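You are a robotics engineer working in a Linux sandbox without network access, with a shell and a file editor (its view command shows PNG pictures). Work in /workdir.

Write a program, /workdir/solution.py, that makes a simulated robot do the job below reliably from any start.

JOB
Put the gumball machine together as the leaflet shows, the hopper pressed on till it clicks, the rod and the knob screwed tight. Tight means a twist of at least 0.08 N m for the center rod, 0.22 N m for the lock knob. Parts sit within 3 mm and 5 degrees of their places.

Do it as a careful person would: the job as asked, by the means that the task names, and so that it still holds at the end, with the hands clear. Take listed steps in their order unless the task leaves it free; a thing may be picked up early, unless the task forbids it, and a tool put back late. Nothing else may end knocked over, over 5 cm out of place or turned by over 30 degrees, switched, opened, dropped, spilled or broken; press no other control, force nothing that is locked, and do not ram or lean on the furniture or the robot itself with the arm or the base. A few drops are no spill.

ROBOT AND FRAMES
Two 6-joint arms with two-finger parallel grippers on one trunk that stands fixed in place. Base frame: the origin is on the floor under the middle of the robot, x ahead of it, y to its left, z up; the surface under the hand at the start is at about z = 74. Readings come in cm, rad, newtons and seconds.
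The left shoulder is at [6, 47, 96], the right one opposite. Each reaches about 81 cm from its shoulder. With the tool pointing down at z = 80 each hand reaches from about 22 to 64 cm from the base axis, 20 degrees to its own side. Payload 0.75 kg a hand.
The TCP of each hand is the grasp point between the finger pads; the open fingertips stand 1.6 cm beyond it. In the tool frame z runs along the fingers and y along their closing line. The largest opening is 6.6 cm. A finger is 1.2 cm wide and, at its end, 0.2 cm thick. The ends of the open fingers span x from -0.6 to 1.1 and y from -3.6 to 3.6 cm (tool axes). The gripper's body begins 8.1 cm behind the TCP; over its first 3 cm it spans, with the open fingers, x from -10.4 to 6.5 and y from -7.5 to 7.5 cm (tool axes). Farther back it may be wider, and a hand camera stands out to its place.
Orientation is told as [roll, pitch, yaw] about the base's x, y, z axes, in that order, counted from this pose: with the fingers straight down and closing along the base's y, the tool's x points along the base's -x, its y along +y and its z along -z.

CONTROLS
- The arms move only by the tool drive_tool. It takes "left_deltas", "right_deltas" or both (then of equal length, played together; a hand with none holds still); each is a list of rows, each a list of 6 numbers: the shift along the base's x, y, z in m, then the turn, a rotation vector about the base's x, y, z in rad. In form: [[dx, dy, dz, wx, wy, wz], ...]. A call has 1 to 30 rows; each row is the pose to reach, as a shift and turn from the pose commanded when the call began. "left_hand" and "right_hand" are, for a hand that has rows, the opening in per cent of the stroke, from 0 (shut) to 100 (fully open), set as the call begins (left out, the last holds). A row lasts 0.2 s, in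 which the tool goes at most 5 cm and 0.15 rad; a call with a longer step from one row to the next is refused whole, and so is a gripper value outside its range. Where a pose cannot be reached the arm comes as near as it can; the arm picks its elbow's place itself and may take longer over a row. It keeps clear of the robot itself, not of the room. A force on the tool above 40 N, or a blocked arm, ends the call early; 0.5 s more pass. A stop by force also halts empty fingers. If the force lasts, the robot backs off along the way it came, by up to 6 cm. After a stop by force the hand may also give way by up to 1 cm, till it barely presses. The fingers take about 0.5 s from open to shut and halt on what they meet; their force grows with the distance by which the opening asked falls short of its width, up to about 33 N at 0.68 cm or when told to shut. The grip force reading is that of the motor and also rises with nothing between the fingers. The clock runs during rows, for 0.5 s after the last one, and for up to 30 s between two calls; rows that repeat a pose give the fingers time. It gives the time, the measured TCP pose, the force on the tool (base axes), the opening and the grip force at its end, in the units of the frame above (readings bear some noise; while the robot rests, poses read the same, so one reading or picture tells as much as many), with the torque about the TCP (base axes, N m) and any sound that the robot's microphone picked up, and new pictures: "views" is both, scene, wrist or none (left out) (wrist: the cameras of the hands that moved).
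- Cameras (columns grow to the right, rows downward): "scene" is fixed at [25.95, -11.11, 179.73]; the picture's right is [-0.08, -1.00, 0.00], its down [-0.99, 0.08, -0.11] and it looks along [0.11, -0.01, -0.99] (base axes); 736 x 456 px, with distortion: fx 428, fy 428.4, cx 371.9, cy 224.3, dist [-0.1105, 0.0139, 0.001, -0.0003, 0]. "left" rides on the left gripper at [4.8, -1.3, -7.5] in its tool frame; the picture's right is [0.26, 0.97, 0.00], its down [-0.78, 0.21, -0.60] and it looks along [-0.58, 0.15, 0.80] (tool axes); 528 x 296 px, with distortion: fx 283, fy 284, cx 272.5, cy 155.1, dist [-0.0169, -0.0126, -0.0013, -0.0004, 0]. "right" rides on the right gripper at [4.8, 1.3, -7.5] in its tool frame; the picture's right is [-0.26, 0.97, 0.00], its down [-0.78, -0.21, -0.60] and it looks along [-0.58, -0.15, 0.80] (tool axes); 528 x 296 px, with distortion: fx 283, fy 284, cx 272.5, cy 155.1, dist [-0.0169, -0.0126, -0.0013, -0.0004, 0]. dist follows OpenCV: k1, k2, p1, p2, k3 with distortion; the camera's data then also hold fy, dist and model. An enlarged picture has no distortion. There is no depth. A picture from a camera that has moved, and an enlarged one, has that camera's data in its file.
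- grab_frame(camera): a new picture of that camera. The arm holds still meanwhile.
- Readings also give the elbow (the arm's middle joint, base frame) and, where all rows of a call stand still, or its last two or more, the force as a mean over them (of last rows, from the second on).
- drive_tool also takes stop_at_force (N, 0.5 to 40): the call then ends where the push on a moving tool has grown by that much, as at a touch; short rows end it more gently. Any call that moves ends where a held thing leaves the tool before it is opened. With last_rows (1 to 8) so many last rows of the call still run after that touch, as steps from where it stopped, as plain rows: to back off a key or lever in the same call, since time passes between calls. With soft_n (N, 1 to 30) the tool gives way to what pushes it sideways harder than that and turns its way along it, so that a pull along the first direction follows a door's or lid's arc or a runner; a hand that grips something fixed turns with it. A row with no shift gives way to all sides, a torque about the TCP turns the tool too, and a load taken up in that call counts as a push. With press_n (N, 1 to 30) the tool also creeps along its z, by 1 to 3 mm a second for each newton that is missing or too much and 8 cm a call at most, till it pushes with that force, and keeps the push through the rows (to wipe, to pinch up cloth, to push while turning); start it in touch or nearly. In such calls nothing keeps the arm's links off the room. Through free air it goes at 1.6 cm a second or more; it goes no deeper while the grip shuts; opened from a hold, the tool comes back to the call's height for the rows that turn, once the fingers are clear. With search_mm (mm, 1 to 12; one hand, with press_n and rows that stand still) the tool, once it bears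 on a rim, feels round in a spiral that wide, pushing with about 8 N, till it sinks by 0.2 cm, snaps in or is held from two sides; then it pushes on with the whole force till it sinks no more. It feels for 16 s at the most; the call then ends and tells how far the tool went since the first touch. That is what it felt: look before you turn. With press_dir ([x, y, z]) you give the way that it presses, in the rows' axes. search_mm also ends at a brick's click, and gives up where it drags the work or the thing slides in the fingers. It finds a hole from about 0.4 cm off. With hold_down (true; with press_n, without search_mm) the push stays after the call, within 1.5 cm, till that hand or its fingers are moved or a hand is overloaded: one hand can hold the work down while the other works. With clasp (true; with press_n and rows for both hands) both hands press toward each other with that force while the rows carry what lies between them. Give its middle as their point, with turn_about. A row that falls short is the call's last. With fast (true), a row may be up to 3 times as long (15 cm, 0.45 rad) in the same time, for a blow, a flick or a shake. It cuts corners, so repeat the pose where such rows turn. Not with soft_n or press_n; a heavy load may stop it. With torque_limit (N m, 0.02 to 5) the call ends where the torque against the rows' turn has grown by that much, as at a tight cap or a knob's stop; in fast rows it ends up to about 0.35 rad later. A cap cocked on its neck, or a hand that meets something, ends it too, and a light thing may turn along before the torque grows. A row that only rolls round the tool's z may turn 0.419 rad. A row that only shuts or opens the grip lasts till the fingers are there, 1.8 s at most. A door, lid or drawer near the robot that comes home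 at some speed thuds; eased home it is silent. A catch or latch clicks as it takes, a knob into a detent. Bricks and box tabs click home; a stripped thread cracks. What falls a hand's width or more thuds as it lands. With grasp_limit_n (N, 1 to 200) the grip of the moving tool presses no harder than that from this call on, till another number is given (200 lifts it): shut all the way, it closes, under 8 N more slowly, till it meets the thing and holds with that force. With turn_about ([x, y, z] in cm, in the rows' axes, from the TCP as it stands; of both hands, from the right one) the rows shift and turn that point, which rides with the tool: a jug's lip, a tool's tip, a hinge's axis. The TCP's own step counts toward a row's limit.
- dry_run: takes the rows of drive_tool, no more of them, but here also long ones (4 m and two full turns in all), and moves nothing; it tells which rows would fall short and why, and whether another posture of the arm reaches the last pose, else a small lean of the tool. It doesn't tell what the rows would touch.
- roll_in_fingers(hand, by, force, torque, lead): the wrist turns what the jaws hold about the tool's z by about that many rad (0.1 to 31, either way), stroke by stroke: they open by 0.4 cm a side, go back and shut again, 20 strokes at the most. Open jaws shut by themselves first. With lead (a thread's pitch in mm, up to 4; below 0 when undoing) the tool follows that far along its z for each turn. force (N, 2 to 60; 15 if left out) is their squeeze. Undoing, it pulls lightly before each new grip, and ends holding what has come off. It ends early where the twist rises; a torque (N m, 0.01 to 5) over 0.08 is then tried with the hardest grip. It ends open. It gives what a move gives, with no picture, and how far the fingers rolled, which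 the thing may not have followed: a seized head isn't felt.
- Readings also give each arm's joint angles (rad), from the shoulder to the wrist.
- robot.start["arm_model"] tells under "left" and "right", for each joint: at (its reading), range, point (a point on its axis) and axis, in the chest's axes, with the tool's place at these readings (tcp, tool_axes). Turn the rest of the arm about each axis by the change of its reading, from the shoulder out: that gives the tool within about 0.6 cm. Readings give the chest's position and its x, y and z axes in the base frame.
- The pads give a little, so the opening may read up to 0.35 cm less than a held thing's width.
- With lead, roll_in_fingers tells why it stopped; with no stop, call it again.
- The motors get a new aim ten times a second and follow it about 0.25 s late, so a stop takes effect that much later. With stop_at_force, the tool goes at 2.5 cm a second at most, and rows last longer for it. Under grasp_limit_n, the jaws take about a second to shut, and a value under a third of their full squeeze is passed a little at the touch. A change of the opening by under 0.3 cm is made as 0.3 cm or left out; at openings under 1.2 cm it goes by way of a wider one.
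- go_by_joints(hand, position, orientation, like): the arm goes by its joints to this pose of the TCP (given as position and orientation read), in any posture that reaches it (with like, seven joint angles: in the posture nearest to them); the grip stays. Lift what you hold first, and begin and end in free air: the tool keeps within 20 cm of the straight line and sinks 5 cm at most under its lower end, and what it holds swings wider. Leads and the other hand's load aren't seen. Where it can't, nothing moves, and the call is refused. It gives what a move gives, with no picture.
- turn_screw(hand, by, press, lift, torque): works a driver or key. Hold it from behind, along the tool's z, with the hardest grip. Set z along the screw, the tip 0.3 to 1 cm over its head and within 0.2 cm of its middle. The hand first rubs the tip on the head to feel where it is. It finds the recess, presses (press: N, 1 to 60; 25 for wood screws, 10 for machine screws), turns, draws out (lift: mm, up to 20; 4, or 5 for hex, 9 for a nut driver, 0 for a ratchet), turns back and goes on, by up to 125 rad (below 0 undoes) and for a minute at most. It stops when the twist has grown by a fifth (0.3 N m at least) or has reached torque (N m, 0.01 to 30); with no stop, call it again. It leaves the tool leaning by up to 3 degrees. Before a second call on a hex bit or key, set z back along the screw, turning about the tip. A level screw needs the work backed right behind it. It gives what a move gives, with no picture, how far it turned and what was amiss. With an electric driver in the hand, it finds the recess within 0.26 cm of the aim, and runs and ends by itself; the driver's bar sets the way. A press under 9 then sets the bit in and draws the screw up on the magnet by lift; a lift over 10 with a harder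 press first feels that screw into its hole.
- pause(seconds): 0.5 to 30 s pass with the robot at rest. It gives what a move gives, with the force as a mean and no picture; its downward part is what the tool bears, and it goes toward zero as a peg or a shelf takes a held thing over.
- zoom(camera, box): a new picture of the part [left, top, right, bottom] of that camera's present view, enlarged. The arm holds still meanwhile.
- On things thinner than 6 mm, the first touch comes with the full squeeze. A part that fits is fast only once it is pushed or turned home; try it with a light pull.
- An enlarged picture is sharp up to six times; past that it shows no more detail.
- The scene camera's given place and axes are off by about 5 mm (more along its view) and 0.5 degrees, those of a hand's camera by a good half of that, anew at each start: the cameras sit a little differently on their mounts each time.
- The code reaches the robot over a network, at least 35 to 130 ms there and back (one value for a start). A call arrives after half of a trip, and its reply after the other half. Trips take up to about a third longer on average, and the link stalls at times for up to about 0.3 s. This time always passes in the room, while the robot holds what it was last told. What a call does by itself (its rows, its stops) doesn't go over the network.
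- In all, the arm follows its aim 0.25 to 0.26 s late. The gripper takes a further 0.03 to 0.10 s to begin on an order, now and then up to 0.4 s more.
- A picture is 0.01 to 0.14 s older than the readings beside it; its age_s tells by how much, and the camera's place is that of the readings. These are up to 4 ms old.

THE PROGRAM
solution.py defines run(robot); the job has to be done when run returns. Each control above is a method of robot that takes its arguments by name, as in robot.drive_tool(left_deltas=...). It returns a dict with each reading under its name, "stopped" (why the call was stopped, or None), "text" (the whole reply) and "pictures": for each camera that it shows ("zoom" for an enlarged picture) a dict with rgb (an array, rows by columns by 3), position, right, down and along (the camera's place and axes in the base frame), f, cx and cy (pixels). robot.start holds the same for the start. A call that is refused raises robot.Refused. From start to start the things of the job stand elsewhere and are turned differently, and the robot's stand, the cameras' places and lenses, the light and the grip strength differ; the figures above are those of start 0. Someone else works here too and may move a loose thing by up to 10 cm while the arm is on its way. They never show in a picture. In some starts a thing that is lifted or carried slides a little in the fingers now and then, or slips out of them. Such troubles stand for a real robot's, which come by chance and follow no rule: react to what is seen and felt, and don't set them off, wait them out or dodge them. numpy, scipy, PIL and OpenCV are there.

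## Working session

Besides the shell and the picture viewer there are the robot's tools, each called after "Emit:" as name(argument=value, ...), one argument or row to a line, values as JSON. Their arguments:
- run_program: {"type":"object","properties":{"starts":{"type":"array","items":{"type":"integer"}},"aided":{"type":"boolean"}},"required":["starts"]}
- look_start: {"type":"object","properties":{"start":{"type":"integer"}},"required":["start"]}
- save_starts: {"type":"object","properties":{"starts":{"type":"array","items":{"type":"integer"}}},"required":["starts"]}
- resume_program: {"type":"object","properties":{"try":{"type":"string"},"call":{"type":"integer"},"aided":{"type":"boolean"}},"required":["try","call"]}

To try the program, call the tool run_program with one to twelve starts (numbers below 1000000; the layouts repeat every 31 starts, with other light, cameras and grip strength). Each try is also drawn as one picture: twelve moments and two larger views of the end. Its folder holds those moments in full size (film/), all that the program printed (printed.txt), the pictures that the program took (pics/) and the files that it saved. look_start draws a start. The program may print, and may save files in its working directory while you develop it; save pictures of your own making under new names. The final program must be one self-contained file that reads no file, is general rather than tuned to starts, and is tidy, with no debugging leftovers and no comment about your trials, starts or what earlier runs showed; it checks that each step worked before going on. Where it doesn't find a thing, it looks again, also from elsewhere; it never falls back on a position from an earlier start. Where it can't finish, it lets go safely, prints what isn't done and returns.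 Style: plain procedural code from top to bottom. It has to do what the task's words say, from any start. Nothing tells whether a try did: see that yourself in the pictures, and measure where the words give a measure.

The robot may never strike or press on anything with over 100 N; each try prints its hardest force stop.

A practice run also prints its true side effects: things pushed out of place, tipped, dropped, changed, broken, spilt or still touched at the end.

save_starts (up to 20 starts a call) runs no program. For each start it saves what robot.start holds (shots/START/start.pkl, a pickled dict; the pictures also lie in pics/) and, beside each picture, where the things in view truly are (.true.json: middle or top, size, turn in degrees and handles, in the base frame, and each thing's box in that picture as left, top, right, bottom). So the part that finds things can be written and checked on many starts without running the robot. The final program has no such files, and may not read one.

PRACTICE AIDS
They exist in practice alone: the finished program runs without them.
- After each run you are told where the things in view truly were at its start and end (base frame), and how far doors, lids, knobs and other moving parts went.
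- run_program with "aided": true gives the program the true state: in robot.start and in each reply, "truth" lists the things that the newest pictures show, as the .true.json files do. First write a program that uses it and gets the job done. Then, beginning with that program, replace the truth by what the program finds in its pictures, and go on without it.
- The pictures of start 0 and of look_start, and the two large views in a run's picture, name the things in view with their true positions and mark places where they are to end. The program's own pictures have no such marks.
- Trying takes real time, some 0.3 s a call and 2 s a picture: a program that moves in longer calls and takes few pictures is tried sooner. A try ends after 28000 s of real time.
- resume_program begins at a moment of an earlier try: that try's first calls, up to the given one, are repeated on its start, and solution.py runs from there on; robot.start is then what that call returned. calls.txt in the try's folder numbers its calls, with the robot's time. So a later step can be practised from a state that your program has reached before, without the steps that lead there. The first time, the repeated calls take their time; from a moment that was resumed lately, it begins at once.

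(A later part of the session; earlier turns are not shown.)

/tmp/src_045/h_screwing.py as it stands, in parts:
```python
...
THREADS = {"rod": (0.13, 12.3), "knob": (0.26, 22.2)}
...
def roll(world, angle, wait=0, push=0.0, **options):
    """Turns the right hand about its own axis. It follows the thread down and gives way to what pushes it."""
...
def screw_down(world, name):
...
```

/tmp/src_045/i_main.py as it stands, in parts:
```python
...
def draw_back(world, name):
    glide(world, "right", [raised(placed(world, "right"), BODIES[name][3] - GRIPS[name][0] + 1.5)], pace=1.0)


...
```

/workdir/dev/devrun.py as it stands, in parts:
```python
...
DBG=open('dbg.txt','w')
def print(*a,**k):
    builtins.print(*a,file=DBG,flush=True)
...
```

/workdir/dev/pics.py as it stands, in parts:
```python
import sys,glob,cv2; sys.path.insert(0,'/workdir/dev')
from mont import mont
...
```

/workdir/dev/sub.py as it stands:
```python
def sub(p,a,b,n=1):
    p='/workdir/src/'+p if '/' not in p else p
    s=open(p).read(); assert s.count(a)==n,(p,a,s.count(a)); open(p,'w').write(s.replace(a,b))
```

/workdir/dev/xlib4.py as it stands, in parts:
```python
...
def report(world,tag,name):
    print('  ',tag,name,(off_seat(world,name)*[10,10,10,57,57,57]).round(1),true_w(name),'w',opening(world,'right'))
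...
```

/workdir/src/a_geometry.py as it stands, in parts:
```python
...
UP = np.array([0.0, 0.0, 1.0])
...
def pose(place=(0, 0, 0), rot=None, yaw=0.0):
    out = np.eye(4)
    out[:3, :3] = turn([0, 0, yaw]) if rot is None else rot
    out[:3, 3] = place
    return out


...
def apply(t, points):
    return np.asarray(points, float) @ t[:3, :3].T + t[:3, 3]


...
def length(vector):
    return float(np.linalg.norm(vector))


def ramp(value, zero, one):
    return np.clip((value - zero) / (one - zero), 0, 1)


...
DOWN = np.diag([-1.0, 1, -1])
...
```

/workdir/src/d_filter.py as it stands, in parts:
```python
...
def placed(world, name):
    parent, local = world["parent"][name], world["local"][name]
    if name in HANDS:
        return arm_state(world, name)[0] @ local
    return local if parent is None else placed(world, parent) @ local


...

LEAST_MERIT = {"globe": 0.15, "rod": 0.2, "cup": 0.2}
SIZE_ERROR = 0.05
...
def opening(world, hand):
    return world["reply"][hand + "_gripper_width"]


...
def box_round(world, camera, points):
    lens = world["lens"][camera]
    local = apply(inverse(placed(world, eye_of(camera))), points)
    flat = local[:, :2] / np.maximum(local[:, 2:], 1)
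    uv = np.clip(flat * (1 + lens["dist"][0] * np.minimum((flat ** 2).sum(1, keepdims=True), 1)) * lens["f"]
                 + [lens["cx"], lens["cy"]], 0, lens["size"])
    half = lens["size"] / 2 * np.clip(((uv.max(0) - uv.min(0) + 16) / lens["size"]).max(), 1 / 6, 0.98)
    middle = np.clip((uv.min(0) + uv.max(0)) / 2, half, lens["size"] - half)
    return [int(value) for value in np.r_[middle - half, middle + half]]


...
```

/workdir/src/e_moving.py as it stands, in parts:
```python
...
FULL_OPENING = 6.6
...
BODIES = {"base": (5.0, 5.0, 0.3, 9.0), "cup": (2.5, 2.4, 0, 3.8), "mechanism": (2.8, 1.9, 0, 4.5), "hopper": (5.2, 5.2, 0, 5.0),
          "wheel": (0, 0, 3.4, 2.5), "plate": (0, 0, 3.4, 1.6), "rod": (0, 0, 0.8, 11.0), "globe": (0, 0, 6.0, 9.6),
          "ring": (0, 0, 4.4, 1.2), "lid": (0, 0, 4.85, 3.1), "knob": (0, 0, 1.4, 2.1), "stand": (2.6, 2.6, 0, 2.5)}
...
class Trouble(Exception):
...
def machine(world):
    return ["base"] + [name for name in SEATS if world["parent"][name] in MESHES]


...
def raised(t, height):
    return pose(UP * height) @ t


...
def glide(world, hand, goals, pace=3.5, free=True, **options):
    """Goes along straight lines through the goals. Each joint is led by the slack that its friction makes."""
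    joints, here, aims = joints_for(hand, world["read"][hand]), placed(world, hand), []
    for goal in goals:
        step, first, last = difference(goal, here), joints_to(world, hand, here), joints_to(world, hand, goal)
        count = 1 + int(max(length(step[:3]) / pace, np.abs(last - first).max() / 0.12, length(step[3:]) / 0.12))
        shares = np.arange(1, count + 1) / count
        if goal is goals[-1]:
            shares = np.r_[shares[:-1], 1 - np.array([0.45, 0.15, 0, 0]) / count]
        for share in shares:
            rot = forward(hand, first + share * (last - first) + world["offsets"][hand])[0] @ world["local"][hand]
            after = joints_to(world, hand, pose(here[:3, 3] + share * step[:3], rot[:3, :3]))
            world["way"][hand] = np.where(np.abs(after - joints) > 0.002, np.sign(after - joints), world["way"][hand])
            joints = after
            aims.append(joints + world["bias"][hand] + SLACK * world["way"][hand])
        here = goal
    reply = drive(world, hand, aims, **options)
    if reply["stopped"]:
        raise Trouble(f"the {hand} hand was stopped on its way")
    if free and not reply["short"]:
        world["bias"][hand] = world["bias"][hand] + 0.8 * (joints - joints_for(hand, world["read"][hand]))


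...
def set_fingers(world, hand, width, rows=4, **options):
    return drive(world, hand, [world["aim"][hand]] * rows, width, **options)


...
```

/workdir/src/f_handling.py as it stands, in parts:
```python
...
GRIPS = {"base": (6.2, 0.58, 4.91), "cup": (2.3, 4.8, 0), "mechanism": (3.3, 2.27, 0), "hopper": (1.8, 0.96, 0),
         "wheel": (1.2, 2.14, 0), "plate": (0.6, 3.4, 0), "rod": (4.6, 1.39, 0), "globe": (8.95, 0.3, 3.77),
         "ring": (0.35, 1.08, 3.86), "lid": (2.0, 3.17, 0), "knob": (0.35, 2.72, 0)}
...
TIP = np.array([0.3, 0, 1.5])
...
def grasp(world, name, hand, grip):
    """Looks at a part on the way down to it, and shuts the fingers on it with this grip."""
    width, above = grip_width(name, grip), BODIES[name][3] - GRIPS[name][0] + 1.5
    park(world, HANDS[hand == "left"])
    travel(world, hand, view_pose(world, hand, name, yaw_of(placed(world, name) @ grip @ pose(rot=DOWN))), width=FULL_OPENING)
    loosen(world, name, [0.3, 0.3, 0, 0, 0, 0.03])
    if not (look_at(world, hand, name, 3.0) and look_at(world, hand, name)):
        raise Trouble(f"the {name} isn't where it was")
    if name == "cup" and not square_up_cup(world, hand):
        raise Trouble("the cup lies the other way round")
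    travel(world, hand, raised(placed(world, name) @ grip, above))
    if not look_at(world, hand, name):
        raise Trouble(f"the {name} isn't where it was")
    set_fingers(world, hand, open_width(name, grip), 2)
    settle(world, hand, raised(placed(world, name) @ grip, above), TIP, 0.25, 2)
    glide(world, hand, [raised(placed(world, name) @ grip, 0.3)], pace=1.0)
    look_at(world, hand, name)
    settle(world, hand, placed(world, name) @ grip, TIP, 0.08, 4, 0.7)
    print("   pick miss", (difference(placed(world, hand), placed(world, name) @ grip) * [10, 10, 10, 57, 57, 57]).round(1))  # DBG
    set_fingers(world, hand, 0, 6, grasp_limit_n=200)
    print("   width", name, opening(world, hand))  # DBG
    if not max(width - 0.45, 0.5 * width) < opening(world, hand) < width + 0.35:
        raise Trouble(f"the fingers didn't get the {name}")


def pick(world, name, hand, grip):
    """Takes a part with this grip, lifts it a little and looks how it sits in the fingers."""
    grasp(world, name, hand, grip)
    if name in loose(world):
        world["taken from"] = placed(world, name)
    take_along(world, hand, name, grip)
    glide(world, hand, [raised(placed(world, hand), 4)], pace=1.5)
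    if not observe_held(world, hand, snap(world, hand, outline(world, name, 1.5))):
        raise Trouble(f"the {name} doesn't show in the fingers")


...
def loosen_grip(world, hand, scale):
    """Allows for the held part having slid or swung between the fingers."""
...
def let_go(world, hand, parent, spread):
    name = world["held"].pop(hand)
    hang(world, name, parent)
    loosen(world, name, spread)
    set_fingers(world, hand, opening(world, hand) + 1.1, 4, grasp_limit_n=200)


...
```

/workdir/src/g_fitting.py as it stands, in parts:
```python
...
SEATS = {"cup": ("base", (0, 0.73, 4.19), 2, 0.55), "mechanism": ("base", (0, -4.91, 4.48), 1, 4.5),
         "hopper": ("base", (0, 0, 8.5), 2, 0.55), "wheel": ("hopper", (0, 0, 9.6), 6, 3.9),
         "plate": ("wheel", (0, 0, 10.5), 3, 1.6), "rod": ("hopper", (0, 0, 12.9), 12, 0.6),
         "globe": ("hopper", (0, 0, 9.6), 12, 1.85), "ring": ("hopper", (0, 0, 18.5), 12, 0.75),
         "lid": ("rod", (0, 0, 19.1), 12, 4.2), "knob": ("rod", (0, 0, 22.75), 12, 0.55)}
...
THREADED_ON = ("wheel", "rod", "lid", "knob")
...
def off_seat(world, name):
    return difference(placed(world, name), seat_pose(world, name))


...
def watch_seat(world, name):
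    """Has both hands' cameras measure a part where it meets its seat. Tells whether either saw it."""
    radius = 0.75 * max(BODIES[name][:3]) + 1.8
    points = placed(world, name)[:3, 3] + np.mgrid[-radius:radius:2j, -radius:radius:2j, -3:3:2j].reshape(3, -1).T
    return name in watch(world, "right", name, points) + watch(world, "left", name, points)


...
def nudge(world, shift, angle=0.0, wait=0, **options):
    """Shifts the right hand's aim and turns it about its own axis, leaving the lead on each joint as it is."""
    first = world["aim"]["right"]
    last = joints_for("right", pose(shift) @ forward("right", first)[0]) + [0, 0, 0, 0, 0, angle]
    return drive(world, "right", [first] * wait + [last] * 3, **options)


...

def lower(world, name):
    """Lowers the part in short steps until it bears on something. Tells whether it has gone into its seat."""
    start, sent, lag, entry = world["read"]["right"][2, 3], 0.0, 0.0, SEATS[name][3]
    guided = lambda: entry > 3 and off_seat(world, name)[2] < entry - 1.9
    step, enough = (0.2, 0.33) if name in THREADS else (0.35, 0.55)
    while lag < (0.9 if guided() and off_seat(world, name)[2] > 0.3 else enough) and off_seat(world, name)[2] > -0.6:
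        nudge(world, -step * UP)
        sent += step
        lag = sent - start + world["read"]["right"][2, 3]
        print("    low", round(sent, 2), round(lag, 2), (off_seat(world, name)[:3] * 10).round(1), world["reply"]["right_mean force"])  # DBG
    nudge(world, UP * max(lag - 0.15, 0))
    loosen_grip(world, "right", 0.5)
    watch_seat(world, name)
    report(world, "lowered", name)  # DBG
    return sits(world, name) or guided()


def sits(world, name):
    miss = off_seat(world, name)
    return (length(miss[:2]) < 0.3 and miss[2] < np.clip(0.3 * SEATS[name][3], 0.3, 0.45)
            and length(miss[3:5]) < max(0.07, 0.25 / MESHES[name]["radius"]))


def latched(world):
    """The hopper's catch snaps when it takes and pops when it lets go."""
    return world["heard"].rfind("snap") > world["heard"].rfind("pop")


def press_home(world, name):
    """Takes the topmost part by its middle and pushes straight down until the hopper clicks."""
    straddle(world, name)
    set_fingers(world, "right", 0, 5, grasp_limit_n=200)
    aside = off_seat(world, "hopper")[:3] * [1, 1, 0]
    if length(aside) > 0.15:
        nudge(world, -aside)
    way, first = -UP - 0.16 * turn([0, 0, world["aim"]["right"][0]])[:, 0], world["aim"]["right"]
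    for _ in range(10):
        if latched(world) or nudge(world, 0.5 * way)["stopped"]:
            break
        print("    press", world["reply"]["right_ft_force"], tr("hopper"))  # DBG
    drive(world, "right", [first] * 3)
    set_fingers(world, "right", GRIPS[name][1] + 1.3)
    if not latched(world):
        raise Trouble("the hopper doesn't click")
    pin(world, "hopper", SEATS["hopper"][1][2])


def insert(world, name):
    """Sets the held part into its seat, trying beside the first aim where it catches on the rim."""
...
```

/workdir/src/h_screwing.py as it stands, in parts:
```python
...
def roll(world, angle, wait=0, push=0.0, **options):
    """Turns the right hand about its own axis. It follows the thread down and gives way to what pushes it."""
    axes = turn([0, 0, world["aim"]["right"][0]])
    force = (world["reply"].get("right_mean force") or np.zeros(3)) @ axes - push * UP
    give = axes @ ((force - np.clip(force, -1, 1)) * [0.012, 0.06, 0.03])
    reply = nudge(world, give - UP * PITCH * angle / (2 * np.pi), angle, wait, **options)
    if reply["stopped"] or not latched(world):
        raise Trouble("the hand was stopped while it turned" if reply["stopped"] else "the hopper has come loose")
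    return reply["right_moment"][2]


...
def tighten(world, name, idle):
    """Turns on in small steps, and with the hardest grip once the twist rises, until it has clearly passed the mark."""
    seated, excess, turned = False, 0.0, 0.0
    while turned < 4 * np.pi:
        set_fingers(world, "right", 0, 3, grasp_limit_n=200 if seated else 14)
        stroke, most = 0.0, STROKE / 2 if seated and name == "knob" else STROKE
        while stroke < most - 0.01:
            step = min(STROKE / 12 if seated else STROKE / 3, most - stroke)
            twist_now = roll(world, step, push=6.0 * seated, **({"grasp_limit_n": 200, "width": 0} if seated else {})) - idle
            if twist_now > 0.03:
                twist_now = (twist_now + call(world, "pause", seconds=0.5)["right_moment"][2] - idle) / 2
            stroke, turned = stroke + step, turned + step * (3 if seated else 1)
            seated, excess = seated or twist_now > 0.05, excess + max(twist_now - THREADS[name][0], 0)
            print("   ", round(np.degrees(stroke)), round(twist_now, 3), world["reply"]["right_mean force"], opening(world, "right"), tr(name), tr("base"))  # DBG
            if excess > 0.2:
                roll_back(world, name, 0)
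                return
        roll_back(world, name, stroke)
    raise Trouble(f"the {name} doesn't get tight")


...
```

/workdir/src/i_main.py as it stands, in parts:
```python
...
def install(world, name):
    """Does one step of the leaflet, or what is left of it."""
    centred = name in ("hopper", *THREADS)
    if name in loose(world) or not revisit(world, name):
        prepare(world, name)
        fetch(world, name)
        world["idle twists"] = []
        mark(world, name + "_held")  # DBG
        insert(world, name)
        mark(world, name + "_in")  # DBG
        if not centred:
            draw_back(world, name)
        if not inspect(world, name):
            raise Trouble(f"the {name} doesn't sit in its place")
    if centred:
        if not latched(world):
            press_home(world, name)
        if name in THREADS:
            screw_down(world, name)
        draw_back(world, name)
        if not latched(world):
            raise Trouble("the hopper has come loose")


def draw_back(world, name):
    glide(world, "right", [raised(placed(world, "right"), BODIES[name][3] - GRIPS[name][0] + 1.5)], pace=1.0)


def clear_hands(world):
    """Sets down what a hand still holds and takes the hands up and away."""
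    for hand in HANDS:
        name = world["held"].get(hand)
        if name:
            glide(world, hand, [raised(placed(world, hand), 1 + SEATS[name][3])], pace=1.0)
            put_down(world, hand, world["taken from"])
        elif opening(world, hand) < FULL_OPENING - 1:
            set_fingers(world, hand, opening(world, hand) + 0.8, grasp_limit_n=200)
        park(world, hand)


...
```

```bash
cd /workdir; cat > /tmp/e.py <<'E'
import sys; sys.path.insert(0,'/workdir/dev')
from sub import sub
f='g_fitting.py'
a=open('/workdir/src/'+f).read(); i=a.index('def lower('); j=a.index('def sits(')
a=a[:i]+'''def lower(world, name):
    """Lowers the part in short steps until it bears on something. Tells whether it has gone into its seat."""
    start, sent, lag, force, entry = world["read"]["right"][2, 3], 0.0, 0.0, 0.0, SEATS[name][3]
    height = lambda: off_seat(world, name)[2]
    guided = lambda: entry > 3 and height() < entry - 1.9
    while (height() > (0.3 if force > 3.5 else -0.2 if name in THREADED_ON else -0.5)
           and lag < (0.9 if guided() else 0.33 if name in THREADS else 0.55)):
        step = 0.35 if height() > 0.9 else 0.17
        force = nudge(world, -step * UP)["right_mean force"][2]
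        sent += step
        lag = sent - start + world["read"]["right"][2, 3]
        print("    low", round(sent, 2), round(lag, 2), (off_seat(world, name)[:3] * 10).round(1), world["reply"]["right_mean force"])  # DBG
    if force > 8:
        nudge(world, UP * max(lag - 0.15, 0))
    loosen_grip(world, "right", 0.5)
    watch_seat(world, name)
    report(world, "lowered", name)  # DBG
    return sits(world, name) or guided()


'''+a[j:]
open('/workdir/src/'+f,'w').write(a)
sub(f,'''    """Takes the topmost part by its middle and pushes straight down until the hopper clicks."""''','''    """Takes the hopper, or the lid that bears on it, by its middle and pushes straight down until the hopper clicks."""''')
sub('f_handling.py','''opening(world, hand) + 1.1, 4, grasp_limit_n=200)''','''opening(world, hand) + 1.1, 4)''')
sub('f_handling.py','''grip @ pose(rot=DOWN))), width=FULL_OPENING)''','''grip @ pose(rot=DOWN))),
           width=FULL_OPENING, grasp_limit_n=200)''')
sub('i_main.py','''opening(world, hand) + 0.8, grasp_limit_n=200)''','''opening(world, hand) + 0.8)''')
sub('i_main.py','''    centred = name in ("hopper", *THREADS)
''','')
sub('i_main.py','''        if not centred:
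            draw_back(world, name)
''','''        if name not in ("hopper", *THREADS):
            draw_back(world, name)
''')
sub('i_main.py','''    if centred:
        if not latched(world):
            press_home(world, name)
        if name in THREADS:
            screw_down(world, name)
        draw_back(world, name)
        if not latched(world):
            raise Trouble("the hopper has come loose")
''','''    if name in ("hopper", "lid", "knob") and not latched(world):
        press_home(world, "hopper" if name == "hopper" else "lid")
    if name in THREADS:
        screw_down(world, name)
    draw_back(world, name)
    if name == "knob" and not latched(world):
        raise Trouble("the hopper has come loose")
''')
sub('i_main.py','''    glide(world, "right", [raised(placed(world, "right"), BODIES[name][3] - GRIPS[name][0] + 1.5)], pace=1.0)
''','''    """Takes the right hand straight up until its fingertips are over a part."""
    rise = placed(world, name)[2, 3] + BODIES[name][3] + 1.5 - apply(placed(world, "right"), TIP)[2]
    if rise > 0.7:
        glide(world, "right", [raised(placed(world, "right"), rise)], pace=1.0)
''')
f='h_screwing.py'
sub(f,'''    if reply["stopped"] or not latched(world):''','''    if reply["stopped"] or "lid" in machine(world) and not latched(world):''')
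sub(f,'''        set_fingers(world, "right", 0, 3, grasp_limit_n=200 if seated else 14)
''','''        set_fingers(world, "right", 0, 5, grasp_limit_n=7 if seated else 14)
        if seated:
            roll(world, 0.0, grasp_limit_n=14, width=0)
''')
f='e_moving.py'
sub(f,'''        count = 1 + int(max(length(step[:3]) / pace, np.abs(last - first).max() / 0.12, length(step[3:]) / 0.12))
''','''        lifting = (first[1] - last[1]) / 0.025 * (hand in world["held"]) * ramp(first[1], 0.5, 0.9)
        count = 1 + int(max(length(step[:3]) / pace, np.abs(last - first).max() / 0.12, length(step[3:]) / 0.12, lifting))
''')
sub(f,'''    """Goes along straight lines through the goals. Each joint is led by the slack that its friction makes."""''','''    """Goes along straight lines through the goals.

    Each joint is led by the slack that its friction makes. A stretched arm is given time to lift its load.
    """''')
sub('f_handling.py','''    glide(world, hand, [raised(placed(world, hand), 4)], pace=1.5)
''','''    goal = raised(placed(world, hand), 4)
    glide(world, hand, [goal], pace=1.5)
    if placed(world, hand)[2, 3] < goal[2, 3] - 1.3:
        glide(world, hand, [goal])
''')
f='d_filter.py'
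sub(f,'LEAST_MERIT = {"globe": 0.15, "rod": 0.2, "cup": 0.2}','LEAST_MERIT = {"globe": 0.2, "rod": 0.3, "cup": 0.2, "knob": 0.17}')
sub(f,'''    half = lens["size"] / 2 * np.clip(((uv.max(0) - uv.min(0) + 16) / lens["size"]).max(), 1 / 6, 0.98)
''','''    size = np.maximum(uv.max(0) - uv.min(0) + 16, 5.5 * lens["f"] / max(local[:, 2].mean(), 1))
    half = lens["size"] / 2 * np.clip((size / lens["size"]).max(), 1 / 6, 0.98)
''')
E
python3 /tmp/e.py; grep CHECKPOINT runs/048_start30/dbg.txt | tail -8;  grep CHECKPOINT runs/048_start21/dbg.txt | tail -6; cat dev/x17.py | head -30
```

```text
CHECKPOINT lid_in 932
CHECKPOINT knob 936
CHECKPOINT knob_held 959
CHECKPOINT knob_in 995
CHECKPOINT knob2 1019
CHECKPOINT knob3 1058
CHECKPOINT knob4 1100
CHECKPOINT knob5 1120
CHECKPOINT knob_held 938
CHECKPOINT knob_in 995
CHECKPOINT knob2 1022
CHECKPOINT knob3 1057
CHECKPOINT knob4 1096
CHECKPOINT knob5 1130
import re
def main(robot):
    world=new_world(robot)
    park(world,'left'); fix_aim(world,'right')
    start=forward('right',world['aim']['right'])[0]
    def ok(T):
        row=(difference(T,start)*[.01,.01,.01,1,1,1]).tolist()
        r=robot.r.dry_run(right_deltas=[row]); return r['text']
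    for lean,yaw in ((0,0),(0,1.57),(0.33,0),(0.6,0),(0.88,0),(0.88,0.8),(0.88,1.57)):
        out=[]
        for z in (75.8,77,79,81,83,85,88):
            lo,hi=8,40; why=''
            for k in range(7):
                m=(lo+hi)/2; t=ok(pose([m,-5,z],turn([0,0,yaw])@turn([0,-lean,0])@DOWN))
                if 'short by' in t: lo=m; why='B' if 'body' in t else 'J' if 'joint' in t.split('short by')[0] else 'S'
                else: hi=m
            out.append('%.1f%s'%(hi,why))
        print(lean,yaw,out)
    for y in (-60,-50,-40,20): print(y,ok(pose([21,y,76],DOWN))[:100])
```

```bash
cd /workdir; ls; wc -l src/*; cat dev/mk.sh; ls dev; ls runs | tail -30
```

```text
dev
pics
runs
shots
solution.py
src
start0
  172 src/a_geometry.py
   89 src/b_parts.py
  224 src/c_pictures.py
  194 src/d_filter.py
  163 src/d_finding.py
  247 src/e_moving.py
  158 src/f_handling.py
  251 src/f_planning.py
  239 src/g_fitting.py
   79 src/h_screwing.py
   69 src/i_main.py
 1885 total
#!/bin/bash
cd /workdir; cat src/*.py dev/devrun.py "$@" > solution.py; python3 -m py_compile solution.py && rm -rf __pycache__
P.json
an3.py
an3b.py
an3c.py
an4.py
an4b.py
an5.py
cal.py
cl.py
colstat.py
cp_a.pkl
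cp_c.pkl
cp_e.pkl
cp_f.pkl
cp_g.pkl
cp_jlid.pkl
cp_jring.pkl
devrun.py
ds.py
e1.py
e2.py
e3.py
e4.py
e5.py
e6.py
fd.py
fingfit.py
fingfit2.py
fingfit3.py
kin.py
lg.sh
lib0.py
load.py
mk.sh
mont.py
ms.py
pics.py
plansim.py
planview.py
plot.py
ps.sh
py
q1.py
q2.py
q3.py
q4.py
refit.py
refit2.py
sh.py
shapefit.py
shapes.py
stiff.py
sub.py
t1.py
t2.py
t3.py
truth.py
vis.py
x1.py
x10.py
x11.py
x12.py
x13.py
x14.py
x15.py
x16.py
x17.py
x2.py
x3.py
x4.py
x5.py
x6.py
x7.py
x8.py
x9.py
xfull.py
xlib.py
xlib2.py
xlib3.py
xlib4.py
042_start20
043_start20
044_start0
044_start1
044_start2
044_start20
044_start3
044_start4
044_start5
044_start8
045_start0
045_start1
045_start20
045_start4
045_start5
045_start8
046_start4
047_start0
048_start0
048_start11
048_start13
048_start16
048_start2
048_start21
048_start26
048_start3
048_start30
048_start4
048_start7
048_start8
```

```bash
cd /workdir; cat src/a_geometry.py src/b_parts.py
```

```text
"""Puts the gumball machine together.

Every part has a small 3-D model. The edges of these models are matched in the pictures, and one Kalman filter
keeps the places of the parts, the hands and the cameras. Lengths are in cm, angles in rad.
"""
import re
from contextlib import suppress

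import cv2
import numpy as np
from scipy.spatial import ConvexHull
from scipy.spatial.transform import Rotation

HANDS = ("left", "right")
TABLE_Z = 74.0
UP = np.array([0.0, 0.0, 1.0])
PLAIN, RED, BLACK, STEEL, GOLD, WHITE, BLUE, GLASS, FINGER = range(9)


# ---------------------------------------------------------------- poses (4 x 4 matrices)

def turn(vector):
    return cv2.Rodrigues(np.array(vector, float))[0]


def turn_vector(rot):
    return Rotation.from_matrix(rot).as_rotvec()


def pose(place=(0, 0, 0), rot=None, yaw=0.0):
    out = np.eye(4)
    out[:3, :3] = turn([0, 0, yaw]) if rot is None else rot
    out[:3, 3] = place
    return out


def inverse(t):
    return pose(-t[:3, :3].T @ t[:3, 3], t[:3, :3].T)


def apply(t, points):
    return np.asarray(points, float) @ t[:3, :3].T + t[:3, 3]


def twist(step, pivot=np.zeros(3)):
    """The motion that turns by step[3:] about the pivot and then shifts by step[:3]."""
    rot = turn(step[3:])
    return pose(pivot - rot @ pivot + step[:3], rot)


def difference(a, b):
    """The shift and the turn that lead from pose b to pose a."""
    return np.r_[a[:3, 3] - b[:3, 3], turn_vector(a[:3, :3] @ b[:3, :3].T)]


def yaw_of(t):
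    return float(np.arctan2(t[1, 0] - t[0, 1], t[0, 0] + t[1, 1]))


def tilt_of(t):
    return float(np.arccos(np.clip(t[2, 2], -1, 1)))


def wrap(angle, period=2 * np.pi):
    return (angle + period / 2) % period - period / 2


def length(vector):
    return float(np.linalg.norm(vector))


def ramp(value, zero, one):
    return np.clip((value - zero) / (one - zero), 0, 1)


# ---------------------------------------------------------------- the arms

SHOULDER = {"left": np.array([6.0, 47.0, 96.0]), "right": np.array([6.0, -47.0, 96.0])}
LINKS = np.array([[0, 0, 0], [6, 0, 30], [0, 0, 30], [0, 0, 0], [0, 0, 0], [0, 0, 20.0]])
AXES = np.array([[0, 0, 1], [0, 1, 0], [0, 1, 0], [0, 0, 1], [0, 1, 0], [0, 0, 1.0]])
DOWN = np.diag([-1.0, 1, -1])


def forward(hand, joints):
    """The tool's pose at these joint angles, and how it shifts and turns with each of them."""
    rot, place, axes, places = np.eye(3), SHOULDER[hand], [], []
    for angle, axis, link in zip(joints, AXES, LINKS):
        axes.append(rot @ axis)
        places.append(place)
        rot = rot @ turn(axis * angle)
        place = place + rot @ link
    return pose(place, rot), np.vstack([np.cross(axes, place - np.array(places)).T, np.array(axes).T])


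def wrist_of(hand, tool):
    return tool[:3, 3] - LINKS[5, 2] * tool[:3, 2] - SHOULDER[hand]


def joints_for(hand, tool):
    wrist = wrist_of(hand, tool)
    upper, fore, span = length(LINKS[1]), length(LINKS[2]), length(wrist)
    crook = np.arctan2(LINKS[1, 0], LINKS[1, 2])
    bend = np.arccos(np.clip((span ** 2 - upper ** 2 - fore ** 2) / (2 * upper * fore), -1, 1))
    heading = np.arctan2(wrist[1], wrist[0])
    pitch = np.arctan2(length(wrist[:2]), wrist[2]) - np.arctan2(fore * np.sin(bend), upper + fore * np.cos(bend))
    m = (turn([0, 0, heading]) @ turn([0, pitch + bend, 0])).T @ tool[:3, :3]
    return np.array([heading, pitch - crook, bend + crook, np.arctan2(m[1, 2], m[0, 2]),
                     np.arccos(np.clip(m[2, 2], -1, 1)), np.arctan2(m[2, 1], -m[2, 0])])


def read_pose(reply, hand):
    return pose(reply[hand + "_position"], Rotation.from_euler("xyz", reply[hand + "_orientation"]).as_matrix() @ DOWN)


# ---------------------------------------------------------------- meshes

def loft(loops, colour, closed=False):
    """A solid through counter-clockwise loops of equal length, listed bottom, outside, top."""
    loops = np.array(loops, float)
    count, n = loops.shape[:2]
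    faces = [[k * n + i, k * n + (i + 1) % n, (k + 1) % count * n + (i + 1) % n, (k + 1) % count * n + i]
             for k in range(count - (not closed)) for i in range(n)]
    if not closed:
        faces += [list(range(n - 1, -1, -1)), list(range((count - 1) * n, count * n))]
    return {"points": loops.reshape(-1, 3), "faces": faces, "colours": [colour] * len(faces)}


def lathe(profile, colour, closed=False, sides=40):
    angles = np.arange(sides) * 2 * np.pi / sides
    return loft([[(r * np.cos(a), r * np.sin(a), z) for a in angles] for r, z in profile], colour, closed)


def prism(outline, low, high, colour):
    return loft([[(x, y, z) for x, y in outline] for z in (low, high)], colour)


def rectangle(x0, x1, y0, y1, z):
    return [(x0, y0, z), (x1, y0, z), (x1, y1, z), (x0, y1, z)]


def block(x0, x1, y0, y1, low, high, colour):
    return loft([rectangle(x0, x1, y0, y1, z) for z in (low, high)], colour)


def oblong(x, y, z, cut):
    """A level rectangle of these half sizes with its corners cut."""
    return [(a, b, z) for a, b in [(x, cut - y), (x, y - cut), (x - cut, y), (cut - x, y),
                                   (-x, y - cut), (-x, cut - y), (cut - x, -y), (x - cut, -y)]]


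def moved(piece, t):
    return dict(piece, points=apply(t, piece["points"]))


def mesh(*pieces):
    """Joins pieces and lists their face normals and their edges with the two faces at each."""
    points, faces, colours = np.zeros((0, 3)), [], []
    for piece in pieces:
        faces += [np.array(face) + len(points) for face in piece["faces"]]
        points = np.vstack([points, piece["points"]])
        colours += piece["colours"]
    normals = np.array([np.cross(points[f], points[np.roll(f, -1)]).sum(0) for f in faces])
    normals /= np.linalg.norm(normals, axis=1, keepdims=True) + 1e-12
    owner = {(a, b): k for k, f in enumerate(faces) for a, b in zip(f, np.roll(f, -1))}
    edges = np.array([(a, b, k, owner[b, a]) for (a, b), k in owner.items() if a < b])
    middle = (points.min(0) + points.max(0)) / 2
    return {"points": points, "faces": faces, "normals": normals, "edges": edges, "colours": np.array(colours),
            "first": np.array([f[0] for f in faces]), "middle": middle,
            "radius": np.linalg.norm(points - middle, axis=1).max(),
            "sharp": (normals[edges[:, 2]] * normals[edges[:, 3]]).sum(1) < 0.8}


# ---------------------------------------------------------------- the parts (origin in the middle of the foot)

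def base_mesh():
    out, inner, slot, floor, rail = 5.2, 4.62, 2.29, 4.19, 4.73
    walls = [(slot, -out), (out, -out), (out, out), (-out, out), (-out, -out), (-slot, -out), (-slot, -inner),
             (-inner, -inner), (-inner, inner), (inner, inner), (inner, -inner), (slot, -inner)]
    return mesh(loft([oblong(6.4, 6.4, 0.05, 0.15), oblong(6.4, 6.4, 0.92, 0.15), oblong(6.21, 6.21, 1.11, 0.1)], RED),
                block(-out, out, -out, out, 1.11, floor, RED), prism(walls, floor, 9.0, RED),
                block(-slot, slot, -out, -inner, floor, 4.48, RED),
                block(2.75, 2.98, -1.41, 3.0, floor, rail, RED), block(-2.98, -2.75, -1.41, 3.0, floor, rail, RED),
                block(-2.05, 2.05, -2.05, -1.82, floor, rail, RED), block(-2.05, 2.05, 3.29, 3.51, floor, rail, RED),
                block(-1.5, 1.5, -5.75, -out, 1.4, 3.85, STEEL))


def cup_mesh():
    return mesh(loft([oblong(2.5, 2.39, 0, 0.18), oblong(2.5, 2.39, 3.76, 0.18), oblong(2.28, 2.17, 3.76, 0.05),
                      oblong(2.28, 2.17, 0.2, 0.05)], BLACK))


def mechanism_mesh():
    half = [(2.8, -0.74), (2.8, -0.39), (2.17, -0.39), (2.17, 0.39), (2.75, 0.39), (2.75, 1.53)]
    return mesh(prism(half + [(-x, y) for x, y in half[::-1]], 0, 4.5, STEEL),
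                block(-1.67, 1.67, -2.04, -1.28, 1.47, 2.06, GOLD), block(-1.28, 1.28, -0.7, -0.48, 4.4, 4.51, BLACK))


def hopper_mesh():
    return mesh(block(-5.2, 5.2, -5.2, 5.2, 0.55, 1.08, RED),
                lathe([(3.64, 1.08), (3.9, 1.08), (3.9, 2.68), (3.64, 2.95)], RED, True),
                lathe([(0.48, 1.08), (0.48, 3.35)], RED, sides=16), lathe([(0.3, 3.35), (0.3, 4.9)], STEEL, sides=16))


def wheel_mesh():
    return mesh(lathe([(3.04, 0), (3.4, 0), (3.4, 0.87), (3.04, 0.87)], WHITE, True),
                lathe([(0.55, 0), (1.05, 0), (1.05, 2.48), (0.55, 2.48)], WHITE, True, 24),
                *[moved(block(1.0, 3.06, -0.2, 0.2, 0, 0.87, WHITE), pose(yaw=k * np.pi / 3)) for k in range(6)])


def plate_mesh():
    angles = np.linspace(0, 0.97, 6)
    blade = [(3.4 * np.cos(a), 3.4 * np.sin(a)) for a in angles] + [(1.5 * np.cos(a), 1.5 * np.sin(a)) for a in angles[::-1]]
    return mesh(lathe([(1.22, 0), (1.7, 0), (1.7, 1.58), (1.22, 1.58)], BLUE, True, 32),
                *[moved(prism(blade, 0, 0.34, BLUE), pose(yaw=k * 2 * np.pi / 3)) for k in range(3)])


def rod_mesh():
    return mesh(lathe([(0.8, 0), (0.8, 7.0)], STEEL, sides=6), lathe([(0.285, 7.0), (0.285, 11.0)], STEEL, sides=16))


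def stand_mesh():
    return mesh(loft([oblong(2.6, 2.6, 0, 0.08), oblong(2.6, 2.6, 2.5, 0.08), oblong(1.04, 1.04, 2.5, 0.01),
                      oblong(1.04, 1.04, 0.4, 0.01)], BLACK))


def globe_mesh():
    ball = [(5.95 * np.cos(a), 4.8 + 5.29 * np.sin(a)) for a in np.linspace(-0.74, 0.83, 12)]
    foot, neck = [(4.03, 1.1), (4.03, 0), (4.33, 0), (4.33, 1.1)], [(3.94, 8.75), (3.94, 9.6), (3.6, 9.6), (3.6, 8.75)]
    return mesh(lathe(foot + ball + neck, GLASS, sides=48))


def ring_mesh():
    return mesh(lathe([(4.0, 0), (4.4, 0), (4.4, 1.2), (3.35, 1.2), (3.35, 0.78), (4.0, 0.78)], BLACK, True, 48))


def lid_mesh():
    return mesh(lathe([(0.4, 0), (4.85, 0), (4.85, 0.64), (4.38, 1.16), (1.6, 1.85), (1.6, 3.1), (0.4, 3.1)],
                      RED, True, 48))


def knob_mesh():
    return mesh(lathe([(1.38, 0), (1.38, 1.5), (1.19, 1.81), (0.65, 2.1)], GOLD, sides=24))


def finger_mesh(opening, whole):
    """Both fingers in the tool's frame: their wedges alone, or whole."""
    sections = [(-3.3, -2.24, 1.46, 0.5, 2.33), (1.5, -0.5, 0.5, 0.0, 0.16)]
    if whole:
        sections = [(-6.2, -3.3, 2.7, 0.8, 2.9), (-5.2, -3.0, 2.8, 0.7, 2.9), (-4.0, -2.55, 2.2, 0.58, 2.6)] + sections
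    spans = lambda side, near, far: sorted((side * (opening / 2 + near), side * (opening / 2 + far)))
    return mesh(*[loft([rectangle(TIP_X + x0, TIP_X + x1, *spans(side, near, far), z) for z, x0, x1, near, far in sections], FINGER)
                  for side in (1, -1)])


TIP_X = 0.35
HOPPER_PLUG = mesh(block(-4.5, 4.5, -2.5, 2.5, 0, 0.55, RED))
MESHES = {"base": base_mesh(), "cup": cup_mesh(), "mechanism": mechanism_mesh(), "hopper": hopper_mesh(),
          "wheel": wheel_mesh(), "plate": plate_mesh(), "rod": rod_mesh(), "globe": globe_mesh(), "ring": ring_mesh(),
          "lid": lid_mesh(), "knob": knob_mesh(), "stand": stand_mesh()}
```

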